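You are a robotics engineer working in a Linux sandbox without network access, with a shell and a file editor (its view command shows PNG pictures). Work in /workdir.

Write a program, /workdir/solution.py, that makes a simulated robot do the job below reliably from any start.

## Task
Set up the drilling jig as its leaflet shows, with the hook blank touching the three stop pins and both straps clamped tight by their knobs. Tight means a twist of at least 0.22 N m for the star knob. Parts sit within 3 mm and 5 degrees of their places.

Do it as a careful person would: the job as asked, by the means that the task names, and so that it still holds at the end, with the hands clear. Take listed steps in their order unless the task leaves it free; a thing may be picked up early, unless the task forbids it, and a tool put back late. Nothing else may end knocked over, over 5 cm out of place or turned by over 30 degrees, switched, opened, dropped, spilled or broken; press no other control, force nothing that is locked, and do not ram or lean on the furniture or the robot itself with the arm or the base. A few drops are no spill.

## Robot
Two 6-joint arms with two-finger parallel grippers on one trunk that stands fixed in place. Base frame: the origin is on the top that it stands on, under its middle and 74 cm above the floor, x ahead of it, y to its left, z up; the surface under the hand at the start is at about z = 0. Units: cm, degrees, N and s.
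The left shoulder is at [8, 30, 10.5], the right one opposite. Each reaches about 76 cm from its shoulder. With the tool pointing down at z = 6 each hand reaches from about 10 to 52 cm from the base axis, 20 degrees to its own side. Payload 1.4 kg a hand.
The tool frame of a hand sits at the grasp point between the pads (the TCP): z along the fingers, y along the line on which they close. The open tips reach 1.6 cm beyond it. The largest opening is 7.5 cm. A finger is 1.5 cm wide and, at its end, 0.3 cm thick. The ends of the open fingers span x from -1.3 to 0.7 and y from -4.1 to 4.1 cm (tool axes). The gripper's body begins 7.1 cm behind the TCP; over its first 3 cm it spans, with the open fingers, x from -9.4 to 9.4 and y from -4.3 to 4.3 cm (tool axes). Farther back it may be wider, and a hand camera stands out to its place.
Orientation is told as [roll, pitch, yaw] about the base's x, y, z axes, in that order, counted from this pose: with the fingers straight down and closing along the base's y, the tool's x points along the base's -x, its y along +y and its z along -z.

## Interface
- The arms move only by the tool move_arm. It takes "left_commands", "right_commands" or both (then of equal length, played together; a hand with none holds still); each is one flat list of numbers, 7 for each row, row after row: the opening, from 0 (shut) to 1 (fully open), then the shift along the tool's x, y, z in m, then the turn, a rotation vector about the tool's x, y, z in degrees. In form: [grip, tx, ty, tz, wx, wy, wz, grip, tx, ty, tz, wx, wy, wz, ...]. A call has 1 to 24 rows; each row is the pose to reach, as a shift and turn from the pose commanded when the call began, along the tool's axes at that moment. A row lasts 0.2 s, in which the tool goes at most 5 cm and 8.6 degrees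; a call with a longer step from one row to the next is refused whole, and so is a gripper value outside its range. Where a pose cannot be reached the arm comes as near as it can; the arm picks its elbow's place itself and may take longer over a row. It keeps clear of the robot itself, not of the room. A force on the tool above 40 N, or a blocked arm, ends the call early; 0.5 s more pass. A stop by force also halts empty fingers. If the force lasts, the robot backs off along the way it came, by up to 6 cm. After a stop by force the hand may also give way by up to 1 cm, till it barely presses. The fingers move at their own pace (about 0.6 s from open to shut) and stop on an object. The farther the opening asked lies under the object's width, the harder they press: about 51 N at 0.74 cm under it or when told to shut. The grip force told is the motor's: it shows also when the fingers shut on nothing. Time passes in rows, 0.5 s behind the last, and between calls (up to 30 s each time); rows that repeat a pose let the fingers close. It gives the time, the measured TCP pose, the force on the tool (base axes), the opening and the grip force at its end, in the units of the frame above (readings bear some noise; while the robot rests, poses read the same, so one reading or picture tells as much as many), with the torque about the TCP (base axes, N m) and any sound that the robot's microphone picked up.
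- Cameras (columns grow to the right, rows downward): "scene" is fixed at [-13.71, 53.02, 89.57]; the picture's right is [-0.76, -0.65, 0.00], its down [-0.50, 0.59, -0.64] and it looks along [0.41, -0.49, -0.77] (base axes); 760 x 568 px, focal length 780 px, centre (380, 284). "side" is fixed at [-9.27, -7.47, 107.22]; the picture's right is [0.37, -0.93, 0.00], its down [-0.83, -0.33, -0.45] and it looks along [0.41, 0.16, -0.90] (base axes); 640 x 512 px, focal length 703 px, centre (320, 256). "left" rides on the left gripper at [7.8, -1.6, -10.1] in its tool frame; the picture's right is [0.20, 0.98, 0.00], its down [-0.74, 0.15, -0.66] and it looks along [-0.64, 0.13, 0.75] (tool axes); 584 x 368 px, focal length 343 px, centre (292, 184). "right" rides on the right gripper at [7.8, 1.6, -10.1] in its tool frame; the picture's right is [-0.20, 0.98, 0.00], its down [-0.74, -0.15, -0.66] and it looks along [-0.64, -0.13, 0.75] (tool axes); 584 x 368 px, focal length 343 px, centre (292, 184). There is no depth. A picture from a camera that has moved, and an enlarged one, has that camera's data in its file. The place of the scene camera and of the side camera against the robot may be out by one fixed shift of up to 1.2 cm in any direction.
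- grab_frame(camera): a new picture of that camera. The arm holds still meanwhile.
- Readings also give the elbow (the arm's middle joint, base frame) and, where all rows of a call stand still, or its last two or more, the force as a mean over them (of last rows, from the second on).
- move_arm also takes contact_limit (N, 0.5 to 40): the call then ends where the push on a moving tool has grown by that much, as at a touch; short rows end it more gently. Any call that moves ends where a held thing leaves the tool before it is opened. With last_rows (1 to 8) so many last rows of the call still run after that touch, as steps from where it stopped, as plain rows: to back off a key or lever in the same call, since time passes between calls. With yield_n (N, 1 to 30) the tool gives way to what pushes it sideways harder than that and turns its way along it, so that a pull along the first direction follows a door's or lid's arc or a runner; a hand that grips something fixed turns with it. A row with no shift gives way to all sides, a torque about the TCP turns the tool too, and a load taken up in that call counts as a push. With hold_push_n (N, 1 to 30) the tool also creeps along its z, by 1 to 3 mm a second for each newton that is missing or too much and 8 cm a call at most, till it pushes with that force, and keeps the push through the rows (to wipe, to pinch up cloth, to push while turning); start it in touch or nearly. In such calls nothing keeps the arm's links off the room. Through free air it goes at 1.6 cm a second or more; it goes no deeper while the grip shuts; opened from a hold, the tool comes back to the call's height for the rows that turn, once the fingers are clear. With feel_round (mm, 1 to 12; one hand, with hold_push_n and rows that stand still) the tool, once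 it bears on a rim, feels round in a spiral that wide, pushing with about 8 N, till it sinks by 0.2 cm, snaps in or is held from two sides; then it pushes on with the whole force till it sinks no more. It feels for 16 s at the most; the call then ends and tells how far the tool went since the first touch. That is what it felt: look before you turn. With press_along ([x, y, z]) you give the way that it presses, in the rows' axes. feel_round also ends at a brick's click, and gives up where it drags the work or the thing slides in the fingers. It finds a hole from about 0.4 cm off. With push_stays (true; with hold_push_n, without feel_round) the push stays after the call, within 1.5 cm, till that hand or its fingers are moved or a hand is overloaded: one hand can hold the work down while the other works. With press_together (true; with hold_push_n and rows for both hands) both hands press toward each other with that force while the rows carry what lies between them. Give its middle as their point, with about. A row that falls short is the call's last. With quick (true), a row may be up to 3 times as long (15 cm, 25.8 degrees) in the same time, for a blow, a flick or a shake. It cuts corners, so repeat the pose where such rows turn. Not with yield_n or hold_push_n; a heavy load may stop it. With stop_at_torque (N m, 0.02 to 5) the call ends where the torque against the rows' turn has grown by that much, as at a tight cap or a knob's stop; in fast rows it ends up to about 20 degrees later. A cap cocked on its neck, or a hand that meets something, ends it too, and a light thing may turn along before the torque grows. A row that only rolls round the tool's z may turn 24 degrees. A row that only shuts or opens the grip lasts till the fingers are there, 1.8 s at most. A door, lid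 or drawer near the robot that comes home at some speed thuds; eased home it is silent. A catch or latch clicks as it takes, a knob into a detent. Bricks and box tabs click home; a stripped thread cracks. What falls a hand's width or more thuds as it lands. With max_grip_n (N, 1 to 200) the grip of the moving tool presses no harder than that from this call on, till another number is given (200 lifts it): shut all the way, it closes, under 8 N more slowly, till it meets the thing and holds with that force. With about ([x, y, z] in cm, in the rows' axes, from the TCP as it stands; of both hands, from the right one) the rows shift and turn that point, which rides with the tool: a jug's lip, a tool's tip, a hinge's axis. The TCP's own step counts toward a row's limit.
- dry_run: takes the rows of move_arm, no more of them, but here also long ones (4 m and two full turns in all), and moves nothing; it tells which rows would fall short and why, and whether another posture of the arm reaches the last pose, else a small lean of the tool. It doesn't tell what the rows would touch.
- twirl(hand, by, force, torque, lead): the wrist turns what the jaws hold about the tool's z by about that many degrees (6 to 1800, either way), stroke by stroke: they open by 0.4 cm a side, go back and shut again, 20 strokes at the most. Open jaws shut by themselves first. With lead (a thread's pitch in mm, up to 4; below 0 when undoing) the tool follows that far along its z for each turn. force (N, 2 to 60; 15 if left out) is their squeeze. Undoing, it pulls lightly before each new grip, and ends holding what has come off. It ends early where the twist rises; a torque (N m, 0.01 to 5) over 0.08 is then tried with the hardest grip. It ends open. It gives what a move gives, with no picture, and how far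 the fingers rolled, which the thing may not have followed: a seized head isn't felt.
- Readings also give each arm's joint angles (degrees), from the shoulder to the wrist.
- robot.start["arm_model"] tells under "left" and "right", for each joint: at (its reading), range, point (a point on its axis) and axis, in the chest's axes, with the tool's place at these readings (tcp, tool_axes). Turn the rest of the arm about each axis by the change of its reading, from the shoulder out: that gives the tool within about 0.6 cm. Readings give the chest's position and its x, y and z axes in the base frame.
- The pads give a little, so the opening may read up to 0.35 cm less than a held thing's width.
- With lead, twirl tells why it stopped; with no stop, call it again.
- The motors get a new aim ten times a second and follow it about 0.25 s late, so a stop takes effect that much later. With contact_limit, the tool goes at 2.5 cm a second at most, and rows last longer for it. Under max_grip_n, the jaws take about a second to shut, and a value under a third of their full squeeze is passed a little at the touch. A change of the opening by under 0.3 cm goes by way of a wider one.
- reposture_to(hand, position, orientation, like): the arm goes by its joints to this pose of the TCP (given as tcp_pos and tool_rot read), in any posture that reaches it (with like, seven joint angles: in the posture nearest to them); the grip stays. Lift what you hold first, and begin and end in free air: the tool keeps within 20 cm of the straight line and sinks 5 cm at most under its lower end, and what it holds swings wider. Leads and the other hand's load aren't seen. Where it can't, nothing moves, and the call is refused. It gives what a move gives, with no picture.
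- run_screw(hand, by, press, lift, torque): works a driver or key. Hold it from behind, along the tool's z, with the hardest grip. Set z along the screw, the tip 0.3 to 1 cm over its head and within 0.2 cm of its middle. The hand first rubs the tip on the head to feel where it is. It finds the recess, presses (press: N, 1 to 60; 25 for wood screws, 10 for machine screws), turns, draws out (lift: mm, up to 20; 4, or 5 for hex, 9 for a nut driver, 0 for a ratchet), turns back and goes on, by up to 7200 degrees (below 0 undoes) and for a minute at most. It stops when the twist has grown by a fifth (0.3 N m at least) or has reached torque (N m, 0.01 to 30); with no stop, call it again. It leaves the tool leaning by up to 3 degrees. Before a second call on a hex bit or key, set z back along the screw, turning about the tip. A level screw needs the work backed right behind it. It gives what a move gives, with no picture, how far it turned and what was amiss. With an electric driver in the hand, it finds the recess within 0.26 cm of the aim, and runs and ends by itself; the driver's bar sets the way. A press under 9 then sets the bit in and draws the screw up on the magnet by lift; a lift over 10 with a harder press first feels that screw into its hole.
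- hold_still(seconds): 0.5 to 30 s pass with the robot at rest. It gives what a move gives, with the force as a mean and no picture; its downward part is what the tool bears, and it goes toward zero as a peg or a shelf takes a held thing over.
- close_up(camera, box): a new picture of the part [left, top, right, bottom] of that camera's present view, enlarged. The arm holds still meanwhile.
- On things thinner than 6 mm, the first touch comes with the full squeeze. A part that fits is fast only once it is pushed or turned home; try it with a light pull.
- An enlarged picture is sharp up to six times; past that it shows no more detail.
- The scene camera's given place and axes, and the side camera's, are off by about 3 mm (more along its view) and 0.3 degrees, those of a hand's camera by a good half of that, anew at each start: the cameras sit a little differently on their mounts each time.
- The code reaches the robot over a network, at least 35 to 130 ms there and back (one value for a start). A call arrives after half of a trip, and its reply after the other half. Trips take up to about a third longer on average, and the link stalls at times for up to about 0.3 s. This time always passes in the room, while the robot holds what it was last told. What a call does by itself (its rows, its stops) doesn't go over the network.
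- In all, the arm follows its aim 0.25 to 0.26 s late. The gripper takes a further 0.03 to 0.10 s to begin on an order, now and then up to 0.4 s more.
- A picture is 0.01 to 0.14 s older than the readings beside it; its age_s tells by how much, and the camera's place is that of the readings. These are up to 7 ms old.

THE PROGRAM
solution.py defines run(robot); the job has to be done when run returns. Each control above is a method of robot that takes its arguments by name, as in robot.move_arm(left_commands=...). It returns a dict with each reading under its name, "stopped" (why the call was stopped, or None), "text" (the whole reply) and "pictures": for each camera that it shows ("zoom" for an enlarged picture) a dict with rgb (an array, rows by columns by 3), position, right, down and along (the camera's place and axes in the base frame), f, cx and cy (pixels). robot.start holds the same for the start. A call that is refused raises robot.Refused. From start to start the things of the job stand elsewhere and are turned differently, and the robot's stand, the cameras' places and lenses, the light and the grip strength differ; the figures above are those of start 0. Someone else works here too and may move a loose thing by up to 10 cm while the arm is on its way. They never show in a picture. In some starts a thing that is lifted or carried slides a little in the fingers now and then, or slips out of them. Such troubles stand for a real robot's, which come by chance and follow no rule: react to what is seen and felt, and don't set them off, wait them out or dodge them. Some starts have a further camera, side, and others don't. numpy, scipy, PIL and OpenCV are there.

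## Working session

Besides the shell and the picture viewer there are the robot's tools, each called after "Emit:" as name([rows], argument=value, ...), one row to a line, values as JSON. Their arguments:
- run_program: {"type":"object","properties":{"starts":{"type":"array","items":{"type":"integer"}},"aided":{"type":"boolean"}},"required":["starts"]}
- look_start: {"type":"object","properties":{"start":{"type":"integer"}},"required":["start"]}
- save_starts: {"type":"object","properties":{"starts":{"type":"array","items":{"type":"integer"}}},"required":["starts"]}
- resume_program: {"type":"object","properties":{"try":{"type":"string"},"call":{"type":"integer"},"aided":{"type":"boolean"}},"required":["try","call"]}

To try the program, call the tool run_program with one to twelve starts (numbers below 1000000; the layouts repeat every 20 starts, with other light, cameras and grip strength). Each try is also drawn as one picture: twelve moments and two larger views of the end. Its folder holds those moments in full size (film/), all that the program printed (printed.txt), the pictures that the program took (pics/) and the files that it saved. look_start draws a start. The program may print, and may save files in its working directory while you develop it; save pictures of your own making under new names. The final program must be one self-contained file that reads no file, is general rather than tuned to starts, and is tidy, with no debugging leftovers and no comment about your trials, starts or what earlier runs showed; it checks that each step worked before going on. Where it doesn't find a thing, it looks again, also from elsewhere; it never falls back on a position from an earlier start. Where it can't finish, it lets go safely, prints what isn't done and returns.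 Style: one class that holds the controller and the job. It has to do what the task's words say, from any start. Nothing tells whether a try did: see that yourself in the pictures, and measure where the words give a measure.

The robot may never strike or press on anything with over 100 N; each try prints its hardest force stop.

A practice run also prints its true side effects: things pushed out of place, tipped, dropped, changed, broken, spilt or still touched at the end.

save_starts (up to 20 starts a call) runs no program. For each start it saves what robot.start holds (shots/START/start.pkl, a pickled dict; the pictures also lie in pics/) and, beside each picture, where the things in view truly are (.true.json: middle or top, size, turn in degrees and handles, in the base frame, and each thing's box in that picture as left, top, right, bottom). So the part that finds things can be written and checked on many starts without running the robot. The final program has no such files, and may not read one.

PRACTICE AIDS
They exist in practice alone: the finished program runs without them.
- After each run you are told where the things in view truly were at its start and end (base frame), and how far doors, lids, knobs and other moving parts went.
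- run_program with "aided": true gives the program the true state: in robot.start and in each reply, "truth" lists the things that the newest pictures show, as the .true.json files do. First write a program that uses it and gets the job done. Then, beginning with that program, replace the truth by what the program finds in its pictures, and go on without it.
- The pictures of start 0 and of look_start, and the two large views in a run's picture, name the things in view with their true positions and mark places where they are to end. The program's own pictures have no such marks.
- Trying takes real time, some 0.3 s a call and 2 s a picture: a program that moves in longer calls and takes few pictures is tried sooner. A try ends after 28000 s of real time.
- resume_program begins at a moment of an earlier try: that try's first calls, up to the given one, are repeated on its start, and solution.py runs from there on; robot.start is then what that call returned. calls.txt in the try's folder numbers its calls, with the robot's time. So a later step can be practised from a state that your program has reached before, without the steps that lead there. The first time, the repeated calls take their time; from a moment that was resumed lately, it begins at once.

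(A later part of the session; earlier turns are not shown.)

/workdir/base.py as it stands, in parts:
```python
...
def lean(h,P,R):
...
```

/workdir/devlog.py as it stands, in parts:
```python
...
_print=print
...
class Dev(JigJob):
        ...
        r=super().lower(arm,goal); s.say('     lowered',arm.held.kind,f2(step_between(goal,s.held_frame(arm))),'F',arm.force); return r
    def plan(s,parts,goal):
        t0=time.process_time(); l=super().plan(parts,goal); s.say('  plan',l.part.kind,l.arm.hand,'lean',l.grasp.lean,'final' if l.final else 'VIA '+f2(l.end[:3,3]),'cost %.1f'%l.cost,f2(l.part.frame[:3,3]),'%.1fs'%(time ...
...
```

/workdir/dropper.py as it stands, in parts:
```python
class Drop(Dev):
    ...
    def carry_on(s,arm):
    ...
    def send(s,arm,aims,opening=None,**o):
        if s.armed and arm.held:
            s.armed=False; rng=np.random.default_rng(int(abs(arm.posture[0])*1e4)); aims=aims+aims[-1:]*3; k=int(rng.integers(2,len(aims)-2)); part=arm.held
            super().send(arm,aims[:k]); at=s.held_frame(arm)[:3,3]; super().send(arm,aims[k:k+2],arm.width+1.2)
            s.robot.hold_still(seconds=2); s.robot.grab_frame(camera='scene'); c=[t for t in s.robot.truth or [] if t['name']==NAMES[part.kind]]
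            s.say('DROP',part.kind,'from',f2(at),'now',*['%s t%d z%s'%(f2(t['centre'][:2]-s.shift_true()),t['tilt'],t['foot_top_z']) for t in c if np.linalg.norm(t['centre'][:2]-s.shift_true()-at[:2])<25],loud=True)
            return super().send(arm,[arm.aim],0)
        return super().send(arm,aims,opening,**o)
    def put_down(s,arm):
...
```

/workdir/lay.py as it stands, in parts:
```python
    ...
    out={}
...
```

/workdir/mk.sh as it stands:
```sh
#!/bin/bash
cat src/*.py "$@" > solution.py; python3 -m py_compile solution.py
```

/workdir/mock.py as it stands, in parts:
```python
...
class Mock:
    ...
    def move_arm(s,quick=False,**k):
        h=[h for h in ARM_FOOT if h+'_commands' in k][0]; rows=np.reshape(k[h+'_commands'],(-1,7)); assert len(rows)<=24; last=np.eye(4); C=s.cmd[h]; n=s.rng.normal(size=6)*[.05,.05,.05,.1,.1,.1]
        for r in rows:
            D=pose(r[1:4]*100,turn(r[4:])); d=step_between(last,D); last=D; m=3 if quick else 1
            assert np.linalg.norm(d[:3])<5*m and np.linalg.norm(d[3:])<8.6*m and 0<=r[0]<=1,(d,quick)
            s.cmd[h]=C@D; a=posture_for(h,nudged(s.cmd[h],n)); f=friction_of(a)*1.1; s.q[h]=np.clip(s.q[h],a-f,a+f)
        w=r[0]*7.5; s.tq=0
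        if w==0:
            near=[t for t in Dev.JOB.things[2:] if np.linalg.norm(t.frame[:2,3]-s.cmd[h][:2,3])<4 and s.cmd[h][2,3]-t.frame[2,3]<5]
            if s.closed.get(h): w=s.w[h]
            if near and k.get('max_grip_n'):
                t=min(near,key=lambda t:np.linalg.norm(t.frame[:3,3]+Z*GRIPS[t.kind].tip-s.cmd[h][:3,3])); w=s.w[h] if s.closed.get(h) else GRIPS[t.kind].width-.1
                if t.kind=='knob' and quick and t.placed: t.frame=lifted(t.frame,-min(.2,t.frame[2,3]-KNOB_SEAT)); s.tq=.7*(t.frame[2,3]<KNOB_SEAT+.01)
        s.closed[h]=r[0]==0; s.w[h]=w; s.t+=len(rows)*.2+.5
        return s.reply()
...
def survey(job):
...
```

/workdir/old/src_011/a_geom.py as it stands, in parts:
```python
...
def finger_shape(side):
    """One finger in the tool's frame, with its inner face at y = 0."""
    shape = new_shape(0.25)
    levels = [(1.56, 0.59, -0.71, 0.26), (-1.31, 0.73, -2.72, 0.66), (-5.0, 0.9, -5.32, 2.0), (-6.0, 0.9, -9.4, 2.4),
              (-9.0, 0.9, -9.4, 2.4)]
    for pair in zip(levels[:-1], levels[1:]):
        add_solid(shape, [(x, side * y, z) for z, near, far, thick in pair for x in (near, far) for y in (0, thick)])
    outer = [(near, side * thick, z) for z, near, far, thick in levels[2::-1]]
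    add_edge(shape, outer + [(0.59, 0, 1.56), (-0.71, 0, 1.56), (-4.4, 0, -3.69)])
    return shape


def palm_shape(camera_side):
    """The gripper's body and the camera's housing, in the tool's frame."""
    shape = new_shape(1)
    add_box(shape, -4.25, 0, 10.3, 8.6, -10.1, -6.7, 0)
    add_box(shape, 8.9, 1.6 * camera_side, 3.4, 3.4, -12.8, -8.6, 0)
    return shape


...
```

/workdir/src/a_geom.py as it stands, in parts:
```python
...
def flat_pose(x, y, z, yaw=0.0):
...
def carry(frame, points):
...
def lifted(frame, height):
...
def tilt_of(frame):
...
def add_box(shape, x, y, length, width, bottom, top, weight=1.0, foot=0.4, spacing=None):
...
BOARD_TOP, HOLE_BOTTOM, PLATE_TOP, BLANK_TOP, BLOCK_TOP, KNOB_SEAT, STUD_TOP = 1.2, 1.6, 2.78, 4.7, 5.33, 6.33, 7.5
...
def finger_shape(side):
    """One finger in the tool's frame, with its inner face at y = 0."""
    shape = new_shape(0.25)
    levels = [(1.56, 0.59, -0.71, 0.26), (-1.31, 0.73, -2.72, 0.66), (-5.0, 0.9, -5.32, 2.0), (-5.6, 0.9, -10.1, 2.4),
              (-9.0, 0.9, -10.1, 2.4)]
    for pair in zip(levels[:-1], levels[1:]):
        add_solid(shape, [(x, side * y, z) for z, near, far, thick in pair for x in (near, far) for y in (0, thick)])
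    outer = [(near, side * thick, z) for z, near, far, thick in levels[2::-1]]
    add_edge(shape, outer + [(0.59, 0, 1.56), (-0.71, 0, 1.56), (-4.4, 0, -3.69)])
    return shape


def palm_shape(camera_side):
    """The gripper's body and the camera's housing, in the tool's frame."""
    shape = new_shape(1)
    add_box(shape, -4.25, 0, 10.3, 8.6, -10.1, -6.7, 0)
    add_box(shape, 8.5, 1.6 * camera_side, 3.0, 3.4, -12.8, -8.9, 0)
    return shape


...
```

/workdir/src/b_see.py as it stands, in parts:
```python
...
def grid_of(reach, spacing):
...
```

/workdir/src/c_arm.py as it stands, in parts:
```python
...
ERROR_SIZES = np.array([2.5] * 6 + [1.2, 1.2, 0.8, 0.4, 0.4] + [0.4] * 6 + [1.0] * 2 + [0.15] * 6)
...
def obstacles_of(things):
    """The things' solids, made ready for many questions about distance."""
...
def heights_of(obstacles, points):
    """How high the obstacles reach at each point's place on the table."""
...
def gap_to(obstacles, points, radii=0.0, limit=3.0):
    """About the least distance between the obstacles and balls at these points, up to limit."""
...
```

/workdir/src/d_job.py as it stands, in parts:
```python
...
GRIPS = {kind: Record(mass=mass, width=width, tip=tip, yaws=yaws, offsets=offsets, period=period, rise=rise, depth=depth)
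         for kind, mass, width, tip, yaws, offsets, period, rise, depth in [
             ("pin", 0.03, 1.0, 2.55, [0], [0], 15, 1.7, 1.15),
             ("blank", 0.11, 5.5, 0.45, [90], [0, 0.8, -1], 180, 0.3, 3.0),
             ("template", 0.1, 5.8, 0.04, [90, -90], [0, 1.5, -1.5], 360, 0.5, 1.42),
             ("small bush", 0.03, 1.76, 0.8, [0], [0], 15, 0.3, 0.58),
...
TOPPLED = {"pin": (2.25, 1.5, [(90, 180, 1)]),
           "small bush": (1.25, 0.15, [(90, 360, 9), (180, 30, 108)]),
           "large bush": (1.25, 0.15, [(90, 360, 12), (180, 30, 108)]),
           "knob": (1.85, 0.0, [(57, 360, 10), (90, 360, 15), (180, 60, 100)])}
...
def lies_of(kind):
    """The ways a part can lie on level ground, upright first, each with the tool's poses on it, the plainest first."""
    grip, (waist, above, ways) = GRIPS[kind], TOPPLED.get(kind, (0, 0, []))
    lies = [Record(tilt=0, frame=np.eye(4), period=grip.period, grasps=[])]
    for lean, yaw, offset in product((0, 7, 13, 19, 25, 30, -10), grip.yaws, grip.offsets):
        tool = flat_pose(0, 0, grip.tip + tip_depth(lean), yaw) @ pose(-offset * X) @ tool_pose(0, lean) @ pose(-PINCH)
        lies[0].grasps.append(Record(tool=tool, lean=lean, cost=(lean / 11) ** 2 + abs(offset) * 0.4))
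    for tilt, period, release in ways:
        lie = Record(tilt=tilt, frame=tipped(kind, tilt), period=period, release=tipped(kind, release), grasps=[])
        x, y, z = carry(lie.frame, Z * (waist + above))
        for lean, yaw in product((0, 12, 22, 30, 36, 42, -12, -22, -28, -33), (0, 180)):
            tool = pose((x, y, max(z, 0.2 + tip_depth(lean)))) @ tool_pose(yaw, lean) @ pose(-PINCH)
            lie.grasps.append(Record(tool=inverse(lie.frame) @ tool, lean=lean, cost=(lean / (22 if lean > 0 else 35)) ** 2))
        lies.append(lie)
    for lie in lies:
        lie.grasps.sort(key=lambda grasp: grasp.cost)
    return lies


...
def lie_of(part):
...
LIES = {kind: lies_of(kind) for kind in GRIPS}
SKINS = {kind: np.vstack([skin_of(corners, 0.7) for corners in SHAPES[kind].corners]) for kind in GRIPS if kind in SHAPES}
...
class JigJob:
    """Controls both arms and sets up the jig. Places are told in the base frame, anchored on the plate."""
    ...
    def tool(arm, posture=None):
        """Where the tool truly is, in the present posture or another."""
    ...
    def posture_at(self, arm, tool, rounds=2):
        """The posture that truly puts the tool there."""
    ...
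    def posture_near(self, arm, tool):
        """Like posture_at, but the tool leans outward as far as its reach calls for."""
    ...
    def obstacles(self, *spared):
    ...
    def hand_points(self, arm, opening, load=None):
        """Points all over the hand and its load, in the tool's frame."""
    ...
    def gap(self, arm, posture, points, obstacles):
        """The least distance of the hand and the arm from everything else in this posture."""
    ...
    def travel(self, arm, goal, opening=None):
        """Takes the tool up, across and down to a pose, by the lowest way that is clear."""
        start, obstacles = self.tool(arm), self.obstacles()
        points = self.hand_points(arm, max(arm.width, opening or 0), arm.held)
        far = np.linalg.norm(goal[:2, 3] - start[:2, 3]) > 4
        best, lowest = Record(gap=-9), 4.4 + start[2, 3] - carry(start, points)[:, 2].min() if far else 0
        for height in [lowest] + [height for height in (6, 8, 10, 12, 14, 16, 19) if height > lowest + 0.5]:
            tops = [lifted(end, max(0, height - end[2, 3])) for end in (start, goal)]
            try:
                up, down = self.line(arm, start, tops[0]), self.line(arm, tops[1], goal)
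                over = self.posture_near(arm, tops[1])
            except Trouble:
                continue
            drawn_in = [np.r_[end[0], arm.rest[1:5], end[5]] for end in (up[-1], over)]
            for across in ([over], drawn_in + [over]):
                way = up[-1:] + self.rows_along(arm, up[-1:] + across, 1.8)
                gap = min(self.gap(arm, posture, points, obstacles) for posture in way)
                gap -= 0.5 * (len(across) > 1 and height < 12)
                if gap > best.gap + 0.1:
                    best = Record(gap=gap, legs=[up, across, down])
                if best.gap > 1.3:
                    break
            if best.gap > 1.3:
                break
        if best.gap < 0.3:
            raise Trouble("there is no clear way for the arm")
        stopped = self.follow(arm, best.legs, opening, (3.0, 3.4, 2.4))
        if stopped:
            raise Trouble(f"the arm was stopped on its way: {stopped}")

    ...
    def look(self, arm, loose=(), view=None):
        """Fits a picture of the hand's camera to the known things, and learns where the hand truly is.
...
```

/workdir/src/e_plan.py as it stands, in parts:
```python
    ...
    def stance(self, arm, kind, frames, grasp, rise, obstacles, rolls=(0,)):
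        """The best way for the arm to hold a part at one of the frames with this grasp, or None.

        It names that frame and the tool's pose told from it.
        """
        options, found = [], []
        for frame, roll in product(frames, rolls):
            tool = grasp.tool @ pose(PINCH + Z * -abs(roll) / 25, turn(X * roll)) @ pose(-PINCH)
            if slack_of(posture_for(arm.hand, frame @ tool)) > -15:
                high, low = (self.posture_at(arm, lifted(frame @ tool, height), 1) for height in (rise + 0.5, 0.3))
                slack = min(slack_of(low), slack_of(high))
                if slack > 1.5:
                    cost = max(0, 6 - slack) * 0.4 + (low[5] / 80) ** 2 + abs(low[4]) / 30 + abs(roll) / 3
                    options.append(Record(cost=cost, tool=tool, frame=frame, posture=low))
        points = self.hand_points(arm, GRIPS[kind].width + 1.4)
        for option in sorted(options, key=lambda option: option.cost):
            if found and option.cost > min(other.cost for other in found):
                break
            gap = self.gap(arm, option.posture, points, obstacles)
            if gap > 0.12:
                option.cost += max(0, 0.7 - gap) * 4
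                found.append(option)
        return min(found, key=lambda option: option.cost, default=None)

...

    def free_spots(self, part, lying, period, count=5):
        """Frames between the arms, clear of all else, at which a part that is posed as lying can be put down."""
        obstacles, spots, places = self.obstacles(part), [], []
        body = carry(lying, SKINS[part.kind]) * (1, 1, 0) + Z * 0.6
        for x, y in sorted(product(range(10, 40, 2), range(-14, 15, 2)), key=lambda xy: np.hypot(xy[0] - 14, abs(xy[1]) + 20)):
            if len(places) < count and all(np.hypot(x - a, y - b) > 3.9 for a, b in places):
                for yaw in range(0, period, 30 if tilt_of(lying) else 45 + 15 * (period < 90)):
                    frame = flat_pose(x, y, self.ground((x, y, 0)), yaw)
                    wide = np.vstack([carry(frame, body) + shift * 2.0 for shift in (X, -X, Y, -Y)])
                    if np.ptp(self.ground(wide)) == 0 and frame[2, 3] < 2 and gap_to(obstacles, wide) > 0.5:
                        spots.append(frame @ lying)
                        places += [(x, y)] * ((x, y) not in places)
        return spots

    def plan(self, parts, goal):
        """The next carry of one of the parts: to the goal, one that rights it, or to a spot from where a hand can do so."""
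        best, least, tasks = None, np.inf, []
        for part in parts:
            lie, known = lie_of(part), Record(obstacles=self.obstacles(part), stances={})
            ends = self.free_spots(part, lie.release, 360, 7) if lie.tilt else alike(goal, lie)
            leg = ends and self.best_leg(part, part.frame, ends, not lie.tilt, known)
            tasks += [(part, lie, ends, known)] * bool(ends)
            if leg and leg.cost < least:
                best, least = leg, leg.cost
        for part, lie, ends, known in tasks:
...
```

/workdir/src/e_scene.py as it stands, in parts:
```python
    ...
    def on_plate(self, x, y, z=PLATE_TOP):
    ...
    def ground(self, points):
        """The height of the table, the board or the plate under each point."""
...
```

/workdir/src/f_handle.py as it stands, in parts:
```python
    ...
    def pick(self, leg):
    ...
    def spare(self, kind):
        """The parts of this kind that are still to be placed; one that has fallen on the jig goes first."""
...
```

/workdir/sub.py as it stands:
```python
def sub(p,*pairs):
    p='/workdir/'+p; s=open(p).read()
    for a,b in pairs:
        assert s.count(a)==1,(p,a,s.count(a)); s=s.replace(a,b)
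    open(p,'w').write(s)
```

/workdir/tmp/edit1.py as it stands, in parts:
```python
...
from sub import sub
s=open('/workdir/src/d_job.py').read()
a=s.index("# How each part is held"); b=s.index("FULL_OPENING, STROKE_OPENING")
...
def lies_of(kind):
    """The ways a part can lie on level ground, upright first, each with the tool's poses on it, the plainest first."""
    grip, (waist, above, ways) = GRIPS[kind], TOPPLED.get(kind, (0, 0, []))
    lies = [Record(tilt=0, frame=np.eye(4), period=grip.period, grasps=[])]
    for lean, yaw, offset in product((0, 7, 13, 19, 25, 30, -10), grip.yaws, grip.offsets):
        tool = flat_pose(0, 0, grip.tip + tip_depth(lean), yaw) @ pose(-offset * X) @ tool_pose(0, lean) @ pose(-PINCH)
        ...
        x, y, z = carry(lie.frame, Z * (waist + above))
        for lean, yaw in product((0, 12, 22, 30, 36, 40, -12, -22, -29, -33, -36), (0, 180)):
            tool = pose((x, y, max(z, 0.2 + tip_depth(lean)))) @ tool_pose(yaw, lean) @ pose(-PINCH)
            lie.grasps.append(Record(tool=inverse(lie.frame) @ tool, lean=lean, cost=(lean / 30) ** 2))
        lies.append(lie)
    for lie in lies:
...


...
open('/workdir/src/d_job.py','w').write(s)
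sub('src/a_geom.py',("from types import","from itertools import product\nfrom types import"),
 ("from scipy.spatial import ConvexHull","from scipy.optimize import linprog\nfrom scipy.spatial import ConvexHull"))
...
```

```bash
cd /workdir && python3 - <<'EOF'
from sub import sub
sub('src/a_geom.py',('''(-5.0, 0.9, -5.32, 2.0), (-6.0, 0.9, -9.4, 2.4),
              (-9.0, 0.9, -9.4, 2.4)]''','''(-5.0, 0.9, -5.32, 2.0), (-5.6, 0.9, -10.1, 2.4),
              (-9.0, 0.9, -10.1, 2.4)]'''),
("add_box(shape, 8.9, 1.6 * camera_side, 3.4, 3.4, -12.8, -8.6, 0)","add_box(shape, 8.5, 1.6 * camera_side, 3.0, 3.4, -12.8, -8.9, 0)"))
sub('src/d_job.py',("(0, 12, 22, 30, 36, 40, -12, -22, -29, -33, -36)","(0, 12, 22, 30, 36, 42, -12, -22, -28, -33)"),
("cost=(lean / 30) ** 2))","cost=(lean / (22 if lean > 0 else 35)) ** 2))"))
sub('dropper.py',("k=int(rng.integers(2,max(3,len(aims)-1))); part","aims=aims+aims[-1:]*3; k=int(rng.integers(2,len(aims)-2)); part"))
EOF
./mk.sh devlog.py
cat > t19.py <<'EOF'
import sys
args=sys.argv[1:]; sys.argv=sys.argv[:1]
exec(open('mock.py').read())
seed=int(args[0])
for kind in args[2:]:
  for n in range(int(args[1])):
    seed+=1; rng=np.random.default_rng(seed)
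    job=Dev(Mock(int(rng.integers(20)))); job.SUM=[]; job.route=''; survey(job)
    for _ in range(3):
        for a in job.arms: job.look(a)
    for a in job.arms: a.error=rng.normal(size=len(a.error))*ERROR_SIZES*.6
    part=job.spare(kind)[0]; job.things=[t for t in job.things if t is not part]; lie=LIES[kind][rng.integers(1,len(LIES[kind]))]
    while True:
        p=np.r_[rng.uniform(15,42),rng.uniform(-42,42),0]; obs=obstacles_of(job.things); p[2]=heights_of(obs,p)[0]
        part.frame=flat_pose(*p,rng.uniform(0,360))@lie.frame
        if np.ptp(heights_of(obs,carry(part.frame,SKINS[kind])[:,None].repeat(4,1).reshape(-1,3)+np.tile([X,-X,Y,-Y],(len(SKINS[kind]),1))*1.3))<.01: break
    job.things.append(part); out=[]; t0=time.process_time()
    for _ in range(5):
        lie=lie_of(part)
        if not lie.tilt: break
        try:
            st='plan'; leg=JigJob.plan(job,[part],job.on_plate(0,0)); tool=leg.end@leg.put.tool
            out.append('%d>%.0f %s %d>%.0f c%.1f'%(lie.tilt,tilt_of(leg.end),leg.arm.hand[0],leg.grasp.lean,180-tilt_of(tool),leg.cost))
            leg.arm.error+=rng.normal(size=len(a.error))*ERROR_SIZES*.2
            st='pick'; job.pick(leg); st='carry'; job.carry_on(leg.arm); st='put'; job.put_down(leg.arm); job.missing=[]; job.things.append(part)
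        except Trouble as t: out.append('FAIL %s %s'%(st,t)+(' pick%s put%s'%(leg.pick.posture.round(0),leg.put.posture.round(0)) if st!='plan' else str(lie.tilt))); break
        new=min(LIES[kind],key=lambda l:abs(l.tilt-tilt_of(leg.end))); ax=leg.end[:3,0] if tilt_of(leg.end)<30 else leg.end[:3,2]
        w=carry(leg.end,Z*TOPPLED[kind][0])
        part.frame=flat_pose(*w[:2],job.ground(w),np.degrees(np.arctan2(ax[1],ax[0])))@new.frame
    _print(seed,kind,np.round(p,0),' | '.join(out),'%.0fs'%(time.process_time()-t0),flush=True)
EOF
(python3 t19.py 100 10 pin knob > tmp/o1.txt 2>&1 &  python3 t19.py 200 8 "small bush" "large bush" > tmp/o2.txt 2>&1; wait); cat tmp/o1.txt tmp/o2.txt
```

```text
101 pin [ 33. -40.   1.] 90>1 r -33>56 c7.7 2s
102 pin [38. 24.  1.] 90>90 l 0>0 c1.9 | FAIL pick the pin did not come between the fingers pick[-15.  15. 111.  55.  -2.  48.] put[-83.  13. 115.  51.  -2.  41.] 4s
103 pin [ 17. -27.   0.] 90>1 r -33>56 c3.0 | FAIL pick there is no clear way for the arm pick[-42.  -1. 146.  60.  18.  34.] put[ 77. -22. 157. -12. -13.   8.] 1s
104 pin [17. 16.  0.] 90>90 l 0>0 c2.7 | 90>1 r -33>56 c4.6 | FAIL pick the pin did not come between the fingers pick[ 48.  30. 104.  67.  23.  45.] put[ 69. -15. 154. -16.  14. -11.] 8s
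105 pin [ 15. -20.   0.] 90>1 r -33>56 c2.5 | FAIL pick the pin did not come between the fingers pick[ 74.  16. 126.  69. -11. -21.] put[ 74. -21. 156. -11. -11.   7.] 1s
106 pin [38. 41.  0.] 90>1 l 42>47 c10.5 1s
107 pin [ 25. -22.   1.] 90>1 r -33>56 c3.9 | FAIL pick the pin did not come between the fingers pick[ 65. -12. 146.  54. -33. -74.] put[ 76. -19. 153.  -9. -13.  10.] 1s
108 pin [18. 27.  0.] 90>1 l -33>56 c3.3 | FAIL pick the pin did not come between the fingers pick[-75.  -4. 150.  57.  21.  41.] put[-70. -14. 155. -17. -18.  15.] 1s
109 pin [38.  3.  3.] 90>1 l -33>56 c5.2 2s
110 pin [ 25. -33.   1.] 90>1 r -33>56 c4.0 | FAIL pick the pin did not come between the fingers pick[-43.  12. 121.  66.  22.  42.] put[ 74. -24. 155. -11. -13.  11.] 2s
111 knob [ 16. -21.   0.] 57>57 r -12>12 c0.4 | 57>10 l -12>35 c0.4 10s
112 knob [ 29. -26.   1.] 57>10 r 12>35 c4.7 | FAIL pick the knob did not come between the fingers pick[  7.  -2. 128.  57.  10. -74.] put[61. 40. 95. 81. 18. 31.] 1s
113 knob [30. 13.  3.] 57>10 l 0>47 c1.9 2s
114 knob [16. -1.  0.] 180>100 l -28>52 c4.8 | 90>90 l 0>0 c0.8 | 90>15 l -28>47 c2.2 10s
115 knob [26.  1.  3.] 180>100 l 42>38 c9.4 | FAIL carry there is no clear way for the arm pick[-60.  -2. 131.  15.  25. -29.] put[-117.  -25.  158.   47.   39.   89.] 2s
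116 knob [16. -5.  0.] 57>10 r 22>25 c1.6 | FAIL pick the knob did not come between the fingers pick[ 74.  -4. 136.  35. -12.  28.] put[ 69.  32. 103.  77.   2.   6.] 1s
117 knob [17. 17.  0.] 180>100 l -28>52 c3.9 | 90>15 r 42>33 c4.6 3s
118 knob [17. 42.  0.] 180>100 l -33>47 c2.9 | 90>15 r 42>33 c4.7 3s
119 knob [17. 23.  0.] 180>100 l -33>47 c3.3 | FAIL carry there is no clear way for the arm pick[-81.  -1. 146.  60.  25.  45.] put[-83. -26. 158.   5.  14. -15.] 3s
120 knob [33. 18.  1.] FAIL plan no hand can take the knob to its place180 5s
201 small bush [29. 40.  1.] 180>108 l -28>44 c4.6 | 90>90 l 12>12 c2.3 | 90>9 l -33>48 c3.7 10s
202 small bush [ 32. -25.   1.] 90>90 r 0>0 c1.9 | FAIL pick the small bush did not come between the fingers pick[ 22.   8. 116.  56.   1. -50.] put[76. 33. 86. 62.  1. 15.] 7s
203 small bush [22. -6.  3.] 180>108 r -28>44 c2.5 | 90>9 l 42>39 c10.8 | FAIL carry there is no clear way for the arm pick[-62. -40. 160.  18. -21.  19.] put[-117.  -28.  161.   43.   35.   91.] 7s
204 small bush [31.  9.  3.] 180>108 l -28>44 c4.0 | 90>90 r -12>12 c2.0 | 90>9 l -33>48 c4.2 15s
205 small bush [31. 24.  1.] 180>108 l -28>44 c2.5 | 90>9 r 42>39 c7.9 4s
206 small bush [32. 38.  0.] 180>108 l -28>44 c3.5 | 90>9 r 42>39 c11.0 | FAIL pick the small bush did not come between the fingers pick[ 57. -34. 162.  16.  19. -24.] put[ 46.  -9. 157.  20.  35. 113.] 3s
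207 small bush [ 31. -23.   1.] 90>90 r 22>22 c5.5 | FAIL carry there is no clear way for the arm pick[ 15. -11. 134.  33.   3.  -4.] put[ 79.  13. 113.  35.  15. -36.] 7s
208 small bush [15.  4.  0.] 180>108 r 42>30 c5.1 | 90>90 r 12>12 c2.6 | 90>9 r -33>48 c7.6 | FAIL pick there is no clear way for the arm pick[ 54.   2. 141.  23.  31. 114.] put[ 72.  -5. 147.  -9.  16. -15.] 13s
209 large bush [40. 19.  3.] 90>12 l 42>36 c8.6 1s
210 large bush [ 18. -23.   0.] 180>108 r -28>44 c2.6 | 90>90 r 0>0 c0.2 | 90>12 r -28>50 c3.7 11s
211 large bush [ 20. -38.   0.] 90>90 r -12>12 c2.1 | 90>12 l -28>50 c3.4 | FAIL pick there is no clear way for the arm pick[-78.  36.  91.  79.   8.   9.] put[-74.  -1. 143. -12. -10.   9.] 11s
212 large bush [ 25. -35.   1.] 180>108 r -28>44 c2.9 | 90>12 l 42>36 c7.5 3s
213 large bush [29. 22.  3.] 180>108 l -28>44 c2.2 | 90>90 l 12>12 c1.1 | FAIL pick there is no clear way for the arm pick[-78.  29.  93.  48.  -1.   8.] put[-74.   4. 124.  42.  -1.  12.] 11s
214 large bush [ 33. -35.   1.] 90>90 r 0>0 c0.8 | 90>12 r -28>50 c3.9 10s
215 large bush [31. 16.  3.] 180>108 l -28>44 c3.0 | 90>90 r 0>0 c0.1 | 90>12 r 42>36 c5.9 | FAIL pick there is no clear way for the arm pick[ 84. -26. 157.  10. -12.  14.] put[ 81.  36.  97.  84.  -5. -11.] 12s
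216 large bush [ 25. -35.   1.] 180>108 r -28>44 c2.6 | 90>12 l 42>36 c8.2 3s
```

```bash
cd /workdir && python3 - <<'EOF'
from sub import sub
sub('mock.py',("            near=[t for t in Dev.JOB.things[2:] if np.linalg.norm(t.frame[:2,3]-s.cmd[h][:2,3])<4 and s.cmd[h][2,3]-t.frame[2,3]<5]",
"            tp=Dev.JOB.tool(Dev.JOB.arms[h=='right'],s.q[h]); near=[t for t in Dev.JOB.things[2:] if np.linalg.norm(t.frame[:2,3]-tp[:2,3])<5 and tp[2,3]-t.frame[2,3]<5]"),
("Z*GRIPS[t.kind].tip-s.cmd[h][:3,3]","t.frame[:3,2]*GRIPS[t.kind].tip-tp[:3,3]"))
sub('t19.py',("seed=int(args[0])","""seed=int(args[0])
old=JigJob.travel
def travel(s,arm,goal,opening=None):
    try: return old(s,arm,goal,opening)
    except Trouble:
        start=s.tool(arm); pts=s.hand_points(arm,max(arm.width,opening or 0),arm.held); obs=s.obstacles(); r=[]
        for h in (8,12,16):
            for nm,e in (('S',start),('G',goal)):
                try: q=s.posture_near(arm,lifted(e,max(0,h-e[2,3]))); r.append('%s%d gap%.1f'%(nm,h,s.gap(arm,q,pts,obs)))
                except Trouble: r.append('%s%d unreach%s'%(nm,h,s.posture_at(arm,lifted(e,max(0,h-e[2,3]))).round(0)))
        _print('   ',arm.hand,arm.posture.round(0),'goal',goal[:3,3].round(0),*r); raise
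JigJob.travel=travel"""))
EOF
(for s in 102 114 118; do python3 t19.py $s 1 $([ $s = 102 ] && echo pin || echo knob); done > tmp/o1.txt 2>&1 &  (python3 t19.py 202 1 "small bush"; python3 t19.py 206 2 "small bush"; python3 t19.py 210 1 "large bush";  python3 t19.py 212 1 "large bush") > tmp/o2.txt 2>&1; wait); cat tmp/o1.txt tmp/o2.txt
```

```text
    right [ 0. 26. 73. 82.  0.  1.] goal [ 17. -29.  10.] S8 gap3.0 G8 gap-1.1 S12 gap3.0 G12 gap-0.7 S16 gap3.0 G16 unreach[-43. -15. 124.  97.  18.  31.]
103 pin [ 17. -27.   0.] 90>1 r -33>56 c3.0 | FAIL pick there is no clear way for the arm pick[-42.  -1. 146.  60.  18.  34.] put[ 77. -22. 157. -12. -13.   8.] 1s
    left [-61.  -6. 127.  22.  25. -29.] goal [11. 13.  9.] S8 gap3.0 G8 gap1.2 S12 gap3.0 G12 gap1.5 S16 gap3.0 G16 gap3.0
115 knob [26.  1.  3.] 180>100 l 42>38 c9.4 | FAIL carry there is no clear way for the arm pick[-60.  -2. 131.  15.  25. -29.] put[-117.  -25.  158.   47.   39.   89.] 2s
    left [-83.  -2. 141.  67.  25.  44.] goal [13.  5.  4.] S8 gap0.6 G8 gap1.8 S12 gap0.6 G12 gap1.8 S16 unreach[-83. -11. 121.  96.  25.  44.] G16 gap1.8
119 knob [17. 23.  0.] 180>100 l -33>47 c3.3 | FAIL carry there is no clear way for the arm pick[-81.  -1. 146.  60.  25.  45.] put[-83. -26. 158.   5.  14. -15.] 3s
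    left [-61. -41. 160.  21. -22.  20.] goal [11. 12.  4.] S8 gap-0.0 G8 gap-0.1 S12 gap0.7 G12 gap0.6 S16 gap2.8 G16 gap1.9
203 small bush [22. -6.  3.] 180>108 r -28>44 c2.5 | 90>9 l 42>39 c10.8 | FAIL carry there is no clear way for the arm pick[-62. -40. 160.  18. -21.  19.] put[-117.  -28.  161.   43.   35.   91.] 6s
    right [ 15. -12. 132.  34.   2.  -4.] goal [10.  3.  9.] S8 gap2.0 G8 gap0.0 S12 gap3.0 G12 gap0.0 S16 gap3.0 G16 gap0.0
207 small bush [ 31. -23.   1.] 90>90 r 22>22 c5.5 | FAIL carry there is no clear way for the arm pick[ 15. -11. 134.  33.   3.  -4.] put[ 79.  13. 113.  35.  15. -36.] 6s
    right [ 77.  10. 113.  49.   9. -46.] goal [14. -0.  5.] S8 gap2.0 G8 gap3.0 S12 gap2.0 G12 gap3.0 S16 gap2.0 G16 gap3.0
208 small bush [15.  4.  0.] 180>108 r 42>30 c5.1 | 90>90 r 12>12 c2.6 | 90>9 r -33>48 c7.6 | FAIL pick there is no clear way for the arm pick[ 54.   2. 141.  23.  31. 114.] put[ 72.  -5. 147.  -9.  16. -15.] 13s
    left [ 60.  -2. 102.  80.  -0.  -0.] goal [14.  4. 12.] S8 gap3.0 G8 gap0.2 S12 gap3.0 G12 gap0.2 S16 gap3.0 G16 gap0.0
211 large bush [ 20. -38.   0.] 90>90 r -12>12 c2.1 | 90>12 l -28>50 c3.4 | FAIL pick there is no clear way for the arm pick[-78.  36.  91.  79.   8.   9.] put[-74.  -1. 143. -12. -10.   9.] 11s
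    left [-74.   1. 130.   7.  -8.   8.] goal [14. -8. 12.] S8 gap1.2 G8 gap0.2 S12 gap1.2 G12 gap0.2 S16 gap1.2 G16 gap0.2
213 large bush [29. 22.  3.] 180>108 l -28>44 c2.2 | 90>90 l 12>12 c1.1 | FAIL pick there is no clear way for the arm pick[-78.  29.  93.  48.  -1.   8.] put[-74.   4. 124.  42.  -1.  12.] 9s
```

```bash
cd /workdir && python3 - <<'EOF'
from sub import sub
s=open('src/e_plan.py').read()
a=s.index("    def free_spots("); b=s.index("    def plan(")
s=s[:a]+'''    def free_spots(self, part, lying, period, count=5):
        """Frames, clear of all else, at which a part that is posed as lying can be put down.

        They lie between the arms; for a toppled part, near it and where one arm has room to lean.
        """
        obstacles, spots, places = self.obstacles(part), [], []
        body, grid = carry(lying, SKINS[part.kind]) * (1, 1, 0) + Z * 0.6, grid_of(46, 2) + (56, 0)
        ranks, apart = np.hypot(grid[:, 0] - 14, abs(grid[:, 1]) + 20), 3.9
        if tilt_of(lying):
            reach = np.hypot(grid[:, 0] - 6, abs(grid[:, 1]) - 30)
            ranks, apart = np.linalg.norm(grid - part.frame[:2, 3], axis=1) + 2 * abs(reach - 26) + 20 * (grid[:, 0] < 14), 5.9
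        for place in grid[np.argsort(ranks)[:400]]:
            if len(places) < count and all(np.linalg.norm(place - other) > apart for other in places):
                frames = [flat_pose(*place, self.ground((*place, 0)), yaw) for yaw in range(0, period, 30 if tilt_of(lying) else 45)]
                free = [frame @ lying for frame in frames if self.has_room(carry(frame, body), obstacles)]
                spots, places = spots + free, places + [place] * bool(free)
        return spots

    def has_room(self, points, obstacles):
        """Whether the ground round these points is level and free, and not the jig's."""
        wide = np.vstack([points + shift * 2.0 for shift in (X, -X, Y, -Y)])
        return np.ptp(self.ground(wide)) == 0 and self.ground(wide[0]) < PLATE_TOP and gap_to(obstacles, wide) > 0.5

'''+s[b:]
open('src/e_plan.py','w').write(s)
sub('src/e_plan.py',('''            if gap > 0.12:
                option.cost += max(0, 0.7 - gap) * 4
''','''            above = gap > 0.12 and self.gap(arm, self.posture_at(arm, lifted(option.frame @ option.tool, 4), 1), points, obstacles)
            if above > 0.6:
                option.cost += max(0, 0.7 - gap) * 4 + max(0, 1.6 - above) * 2
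'''),
("                if slack > 1.5:\n","                if slack > 1.5 and abs(low[4]) < 41:\n"))
sub('src/d_job.py',("drawn_in = [np.r_[end[0], arm.rest[1:5], end[5]]","drawn_in = [np.r_[np.clip(end[0], -65, 65), arm.rest[1:5], end[5]]"))
EOF
./mk.sh devlog.py; (python3 t19.py 100 10 pin knob > tmp/o1.txt 2>&1 &  python3 t19.py 200 8 "small bush" "large bush" > tmp/o2.txt 2>&1; wait); cat tmp/o1.txt tmp/o2.txt
```

```text
101 pin [ 33. -40.   1.] 90>1 r -33>56 c7.9 2s
102 pin [38. 24.  1.] 90>1 l 36>53 c6.7 1s
103 pin [ 17. -27.   0.] 90>1 r -33>56 c4.4 1s
104 pin [17. 16.  0.] 90>90 l 0>0 c2.0 | 90>1 l -28>61 c1.9 7s
105 pin [ 15. -20.   0.] 90>1 r -33>56 c3.5 1s
106 pin [38. 41.  0.] 90>1 l 42>47 c6.9 1s
107 pin [ 25. -22.   1.] 90>1 r -33>56 c4.2 2s
108 pin [18. 27.  0.] 90>1 l -33>56 c6.0 1s
109 pin [38.  3.  3.] 90>1 l -33>56 c5.1 2s
110 pin [ 25. -33.   1.] 90>1 r -33>56 c6.3 2s
111 knob [ 16. -21.   0.] 57>57 r -12>12 c0.5 | 57>10 l 0>47 c0.3 4s
112 knob [ 29. -26.   1.] 57>10 r 12>35 c4.3 1s
113 knob [30. 13.  3.] 57>10 l 0>47 c1.8 2s
114 knob [16. -1.  0.] 180>100 l -28>52 c4.8 | 90>15 r 42>33 c5.5 4s
115 knob [26.  1.  3.] 180>100 r -33>47 c4.7 | 90>15 r -28>47 c3.3 4s
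116 knob [16. -5.  0.] 57>10 r 22>25 c1.6 1s
117 knob [17. 17.  0.] 180>100 l -28>52 c3.9 | 90>15 l -22>53 c4.8 3s
118 knob [17. 42.  0.] 180>100 l -33>47 c3.3 | 90>15 l -22>53 c2.7 3s
119 knob [17. 23.  0.] 180>100 l -28>52 c3.7 | 90>15 l -22>53 c2.6 2s
120 knob [33. 18.  1.] 180>100 l 42>38 c6.3 | 90>90 l 0>0 c0.6 | 90>15 l -28>47 c2.6 6s
201 small bush [29. 40.  1.] 180>108 l -28>44 c4.5 | 90>9 l -28>53 c4.1 3s
202 small bush [ 32. -25.   1.] 90>90 r 0>0 c2.6 | 90>9 r -28>53 c3.1 5s
    left [ 60.  -1. 102.  80.   0.  -0.] goal [12. -3.  5.] S8 gap3.0 G8 gap-0.1 S12 gap3.0 G12 gap-0.1 S16 gap3.0 G16 gap-0.1
203 small bush [22. -6.  3.] 180>108 r -28>44 c2.7 | 90>9 l 42>39 c8.9 | FAIL pick there is no clear way for the arm pick[-75.  -7. 142.   1. -13.   9.] put[-53. -14. 150.  37.  34.  96.] 5s
204 small bush [31.  9.  3.] 180>108 l -28>44 c4.0 | 90>90 r 0>0 c2.1 | 90>9 l -28>53 c2.5 13s
205 small bush [31. 24.  1.] 180>108 l -28>44 c2.6 | 90>90 l 0>0 c1.6 | 90>9 l -33>48 c1.9 6s
206 small bush [32. 38.  0.] 180>108 l -28>44 c3.3 | 90>90 l 0>0 c2.3 | 90>9 l -33>48 c2.3 9s
207 small bush [ 31. -23.   1.] 90>90 r 0>0 c4.2 | 90>9 r -33>48 c4.2 6s
208 small bush [15.  4.  0.] 180>108 r 30>42 c4.6 | 90>9 r 36>45 c9.7 4s
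209 large bush [40. 19.  3.] 90>12 l 42>36 c5.4 2s
210 large bush [ 18. -23.   0.] 180>108 r -28>44 c2.6 | 90>12 l 42>36 c8.1 3s
211 large bush [ 20. -38.   0.] 90>90 r -22>22 c3.0 | 90>12 r 42>36 c4.9 5s
212 large bush [ 25. -35.   1.] 180>108 r -28>44 c3.7 | 90>90 r 0>0 c0.6 | 90>12 r -33>45 c3.2 5s
213 large bush [29. 22.  3.] 180>108 l -28>44 c2.3 | 90>12 r 36>42 c5.7 5s
214 large bush [ 33. -35.   1.] 90>90 r 0>0 c0.6 | 90>12 r -33>45 c2.6 4s
215 large bush [31. 16.  3.] 180>108 l -28>44 c3.1 | 90>12 r 36>42 c5.4 3s
216 large bush [ 25. -35.   1.] 180>108 r -33>39 c3.1 | 90>90 r 0>0 c1.3 | 90>12 r -33>45 c4.2 4s
```

```bash
cd /workdir && python3 - <<'EOF'
from sub import sub
sub('src/d_job.py',("points = self.hand_points(arm, max(arm.width, opening or 0), arm.held)","points = self.hand_points(arm, arm.width if opening is None else opening, arm.held)"))
EOF
./mk.sh devlog.py dropper.py
```

```text
(no output)
```

Emit:
run_program(starts=[12,3], aided=true)

```text
start 12: the program ran to its end; ended at 472 s after 243 calls; force stops 0; side effects: none; picture: runs/014_start12/film.png
truly, at the start (base frame, cm): stop pin middle [21.0, 22.5, 3.5], turned -90.0 degrees; stop pin middle [21.0, 28.0, 3.5], turned -90.0 degrees; stop pin middle [21.0, 33.5, 3.5], turned -90.0 degrees; hook blank middle [29.5, 30.5, 2.2], turned -87.0 degrees; drilling template middle [39.5, 30.5, 2.5], turned -90.0 degrees; small drill bush middle [41.6, -21.0, 2.2], turned -105.0 degrees; large drill bush middle [18.6, -40.8, 1.1], turned 10.0 degrees; heel block middle [52.1, -29.6, 2.5], turned 44.0 degrees; clamp strap middle [26.8, -19.5, 2.7], turned 0.0 degrees; heel block middle [35.7, -38.2, 2.5], turned -81.0 degrees; clamp strap middle [33.6, -19.5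, 2.7], turned 0.0 degrees; star knob middle [23.5, -31.5, 3.3], turned -90.0 degrees; star knob middle [32.5, -31.5, 3.3], turned -90.0 degrees; drilling jig project board middle [42.0, 4.0, 1.4], turned -90.0 degrees; jig plate middle [29.7, 4.0, 4.4], turned -90.0 degrees; drilling jig leaflet middle [58.2, 4.0, 14.5], turned -90.0 degrees
truly, at the end (base frame, cm): stop pin middle [26.6, -19.8, 3.7], turned -16.0 degrees; stop pin middle [21.5, 8.0, 3.9], turned -52.0 degrees; stop pin middle [21.5, 0.0, 3.9], turned -165.0 degrees; hook blank middle [29.5, 30.5, 2.2], turned -87.0 degrees; drilling template middle [39.5, 30.5, 2.5], turned -90.0 degrees; small drill bush middle [41.6, -21.0, 2.2], turned -105.0 degrees; large drill bush middle [18.6, -40.8, 1.1], turned 10.0 degrees; heel block middle [52.1, -29.6, 2.5], turned 44.0 degrees; clamp strap middle [26.8, -19.5, 2.7], turned 0.0 degrees; heel block middle [35.7, -38.2, 2.5], turned -81.0 degrees; clamp strap middle [33.6, -19.5, 2.7], turned 0.0 degrees; star knob middle [23.5, -31.5, 3.3], turned -90.0 degrees; star knob middle [32.5, -31.5, 3.3], turned -90.0 degrees
243|125|472s >> Not done: stop pins in their holes; blank against the pins; template over the front pins; bushes in the template; heel blocks on their pegs; straps over the studs; knobs tight.

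start 3: the program ran to its end; ended at 599 s after 291 calls; force stops 0; side effects: none; picture: runs/014_start3/film.png
truly, at the start (base frame, cm): stop pin middle [26.0, 32.5, 3.5], turned -90.0 degrees; stop pin middle [26.0, 38.0, 3.5], turned -90.0 degrees; stop pin middle [26.0, 43.5, 3.5], turned -90.0 degrees; hook blank middle [34.5, 40.5, 2.2], turned -87.0 degrees; drilling template middle [44.5, 40.5, 2.5], turned -90.0 degrees; small drill bush middle [25.1, -26.3, 2.2], turned -167.0 degrees; large drill bush middle [18.6, 17.1, 1.0], turned 168.0 degrees; heel block middle [47.0, -18.9, 2.5], turned 26.0 degrees; clamp strap middle [31.8, -9.5, 2.7], turned 0.0 degrees; heel block middle [21.8, -19.3, 2.5], turned 12.0 degrees; clamp strap middle [38.6, -9.5, 2.7], turned 0.0 degrees; star knob middle [28.5, -21.5, 3.3], turned -90.0 degrees; star knob middle [37.5, -21.5, 3.3], turned -90.0 degrees; jig plate middle [34.7, 14.0, 4.4], turned -90.0 degrees; drilling jig project board middle [47.0, 14.0, 1.4], turned -90.0 degrees; drilling jig leaflet middle [63.2, 14.0, 14.5], turned -90.0 degrees
truly, at the end (base frame, cm): hook blank middle [29.7, 14.1, 3.8], turned 90.0 degrees; drilling template middle [28.2, 14.0, 5.0], turned -90.0 degrees; small drill bush middle [29.4, 16.2, 5.7], turned -143.0 degrees; large drill bush middle [26.9, 12.9, 6.3], turned 156.0 degrees; heel block middle [47.0, -18.9, 2.5], turned 26.0 degrees; clamp strap middle [31.8, -9.5, 2.7], turned 0.0 degrees; heel block middle [21.8, -19.3, 2.5], turned 12.0 degrees; clamp strap middle [38.6, -9.5, 2.7], turned 0.0 degrees; star knob middle [28.5, -21.5, 3.3], turned -90.0 degrees; star knob middle [37.5, -21.5, 3.3], turned -90.0 degrees;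 jig plate middle [34.8, 14.0, 4.4], turned -90.0 degrees
291|122|599s >> Not done: bushes in the template; heel blocks on their pegs; straps over the studs; knobs tight.
```

```bash
cd /workdir; for k in 12 3; do echo == $k; cut -c1-200 runs/014_start$k/brief.txt; done
```

```text
== 12
33|30|107s   found right large bush [18.37 -40.59 1.10] tilt 90 true[18.64 -41.45] y10 t90 z-0.4
47|34|137s DROP pin from [23.28 4.30 4.99] now [22.84 2.45] t7 z[2.8, 7.4] [21.04 27.35] t0 z[1.2, 5.7]
49|35|138s    held pin 0.59 d [-0.89 0.36 -0.25 -7.12 -0.12 0.03] w 0.86 true[22.54 2.35] y-114 t14 z2.7 [23.27 0.97 4.80]
50|35|141s    ! {} ['stopped in row 9 (left hand): the held thing left the tool; the commanded pose is now the measured one'] 0.0 7.5
51|35|142s >> Trouble: the pin has slipped out of the fingers.
56|37|146s   found left pin [25.06 11.08 3.16] tilt 90 true[27.24 11.15] y93 t90 z2.6
68|41|171s    held pin 0.85 d [0.08 0.01 -0.02 -0.04 0.77 0.00] w 0.86 true[23.94 -11.85] y175 t1 z2.8 [24.08 -11.88 2.66]
72|41|177s   released pin 90>1 lean -33 at [23.97 -11.87 1.17] tilt 1
77|45|181s   found left pin [23.87 -11.68 1.17] tilt 1 true[23.94 -11.65] y175 t0 z1.2
105|54|231s DROP pin from [22.83 10.61 4.77] now [23.94 -11.65] t0 z[1.2, 5.7] [21.84 8.65] t90 z[2.7, 3.9] [21.54 -0.65] t0 z[1.6, 6.1]
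107|54|234s >> Trouble: the pin has slipped out of the fingers.
122|63|254s   found scene pin [20.82 6.69 3.15] tilt 90 true[21.84 8.65] y151 t90 z2.7
122|63|254s   does not sit pin [-0.72 -0.66 1.55 -47.34 80.85 47.27] true[21.84 8.65] y151 t90 z2.7
133|67|282s    held pin 0.83 d [0.03 0.00 0.03 -0.07 -5.08 0.12] w 0.87 true[23.64 -11.75] y-67 t2 z7.2 [23.65 -11.81 7.11]
141|68|294s   released pin 90>1 lean -33 at [23.87 -11.94 1.17] tilt 0
146|72|297s   found left pin [21.98 -16.54 1.64] tilt 91 true[21.84 -14.25] y3 t90 z1.1
175|81|354s DROP pin from [25.75 -22.52 6.56] now [26.64 -20.45] t90 z[3.0, 4.4] [21.54 -0.65] t0 z[1.6, 6.1]
177|81|357s >> Trouble: the pin has slipped out of the fingers.
242|125|468s >> Cannot go on: the pin is nowhere to be seen.
243|125|472s >> Not done: stop pins in their holes; blank against the pins; template over the front pins; bushes in the template; heel blocks on their pegs; straps over the studs; knobs tight.
pin:l0l-33l0/2 pin:l0l-33r0/2
== 3
28|19|66s DROP pin from [30.99 24.28 4.69] now [26.17 31.52] t0 z[1.2, 5.7] [30.87 22.42] t90 z[2.6, 4.0] [26.17 42.52] t0 z[1.2, 5.7]
30|19|69s >> Trouble: the pin has slipped out of the fingers.
49|32|87s   found side pin [30.61 20.17 3.15] tilt 90 true[30.87 22.42] y174 t90 z2.6
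66|36|128s   released pin 90>1 lean -33 at [16.12 -6.02 -0.03] tilt 1
71|40|132s   found left pin [16.04 -5.81 -0.06] tilt 0 true[16.07 -5.78] y-56 t180 z0.0
98|49|172s DROP pin from [26.62 16.83 4.30] now [26.67 17.22] t11 z[2.6, 7.3] [26.67 9.02] t180 z[1.6, 6.1]
100|50|174s    held pin 0.70 d [-0.24 -0.07 1.77 1.21 -5.43 0.04] w 0.84 true[26.47 17.02] y-131 t7 z2.7 [26.76 16.73 2.47]
119|55|202s DROP pin from [28.94 37.64 4.39] now [26.67 17.02] t0 z[1.6, 6.1] [30.17 34.12] t0 z[1.2, 5.7]
121|55|204s >> Trouble: the pin has slipped out of the fingers.
126|57|208s   found left pin [30.14 34.11 1.15] tilt 0 true[30.17 34.12] y-116 t0 z1.2
151|65|243s    held blank 0.45 d [0.02 0.02 0.01 -0.03 0.11 -0.04] w 5.45 true[34.67 39.52] y-87 t0 z2.2 [34.61 39.69 2.14]
191|76|317s DROP small bush from [31.09 -20.69 9.08] now [31.17 -20.38] t0 z[1.2, 3.1]
193|76|319s >> Trouble: the small bush has slipped out of the fingers.
198|80|321s   found right small bush [31.18 -20.44 1.18] tilt 0 true[31.17 -20.38] y-157 t0 z1.2
235|90|399s DROP large bush from [26.96 11.87 7.05] now [27.07 11.92] t0 z[5.3, 7.2]
237|90|401s >> Trouble: the large bush has slipped out of the fingers.
290|122|592s >> Cannot go on: the large bush is nowhere to be seen.
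291|122|599s >> Not done: bushes in the template; heel blocks on their pegs; straps over the studs; knobs tight.
pin:l0l-33l0/2 pin:l0/2 pin:l0l0/2 bla:l0/0 tem:l0/1 sma:r19r19/6
```

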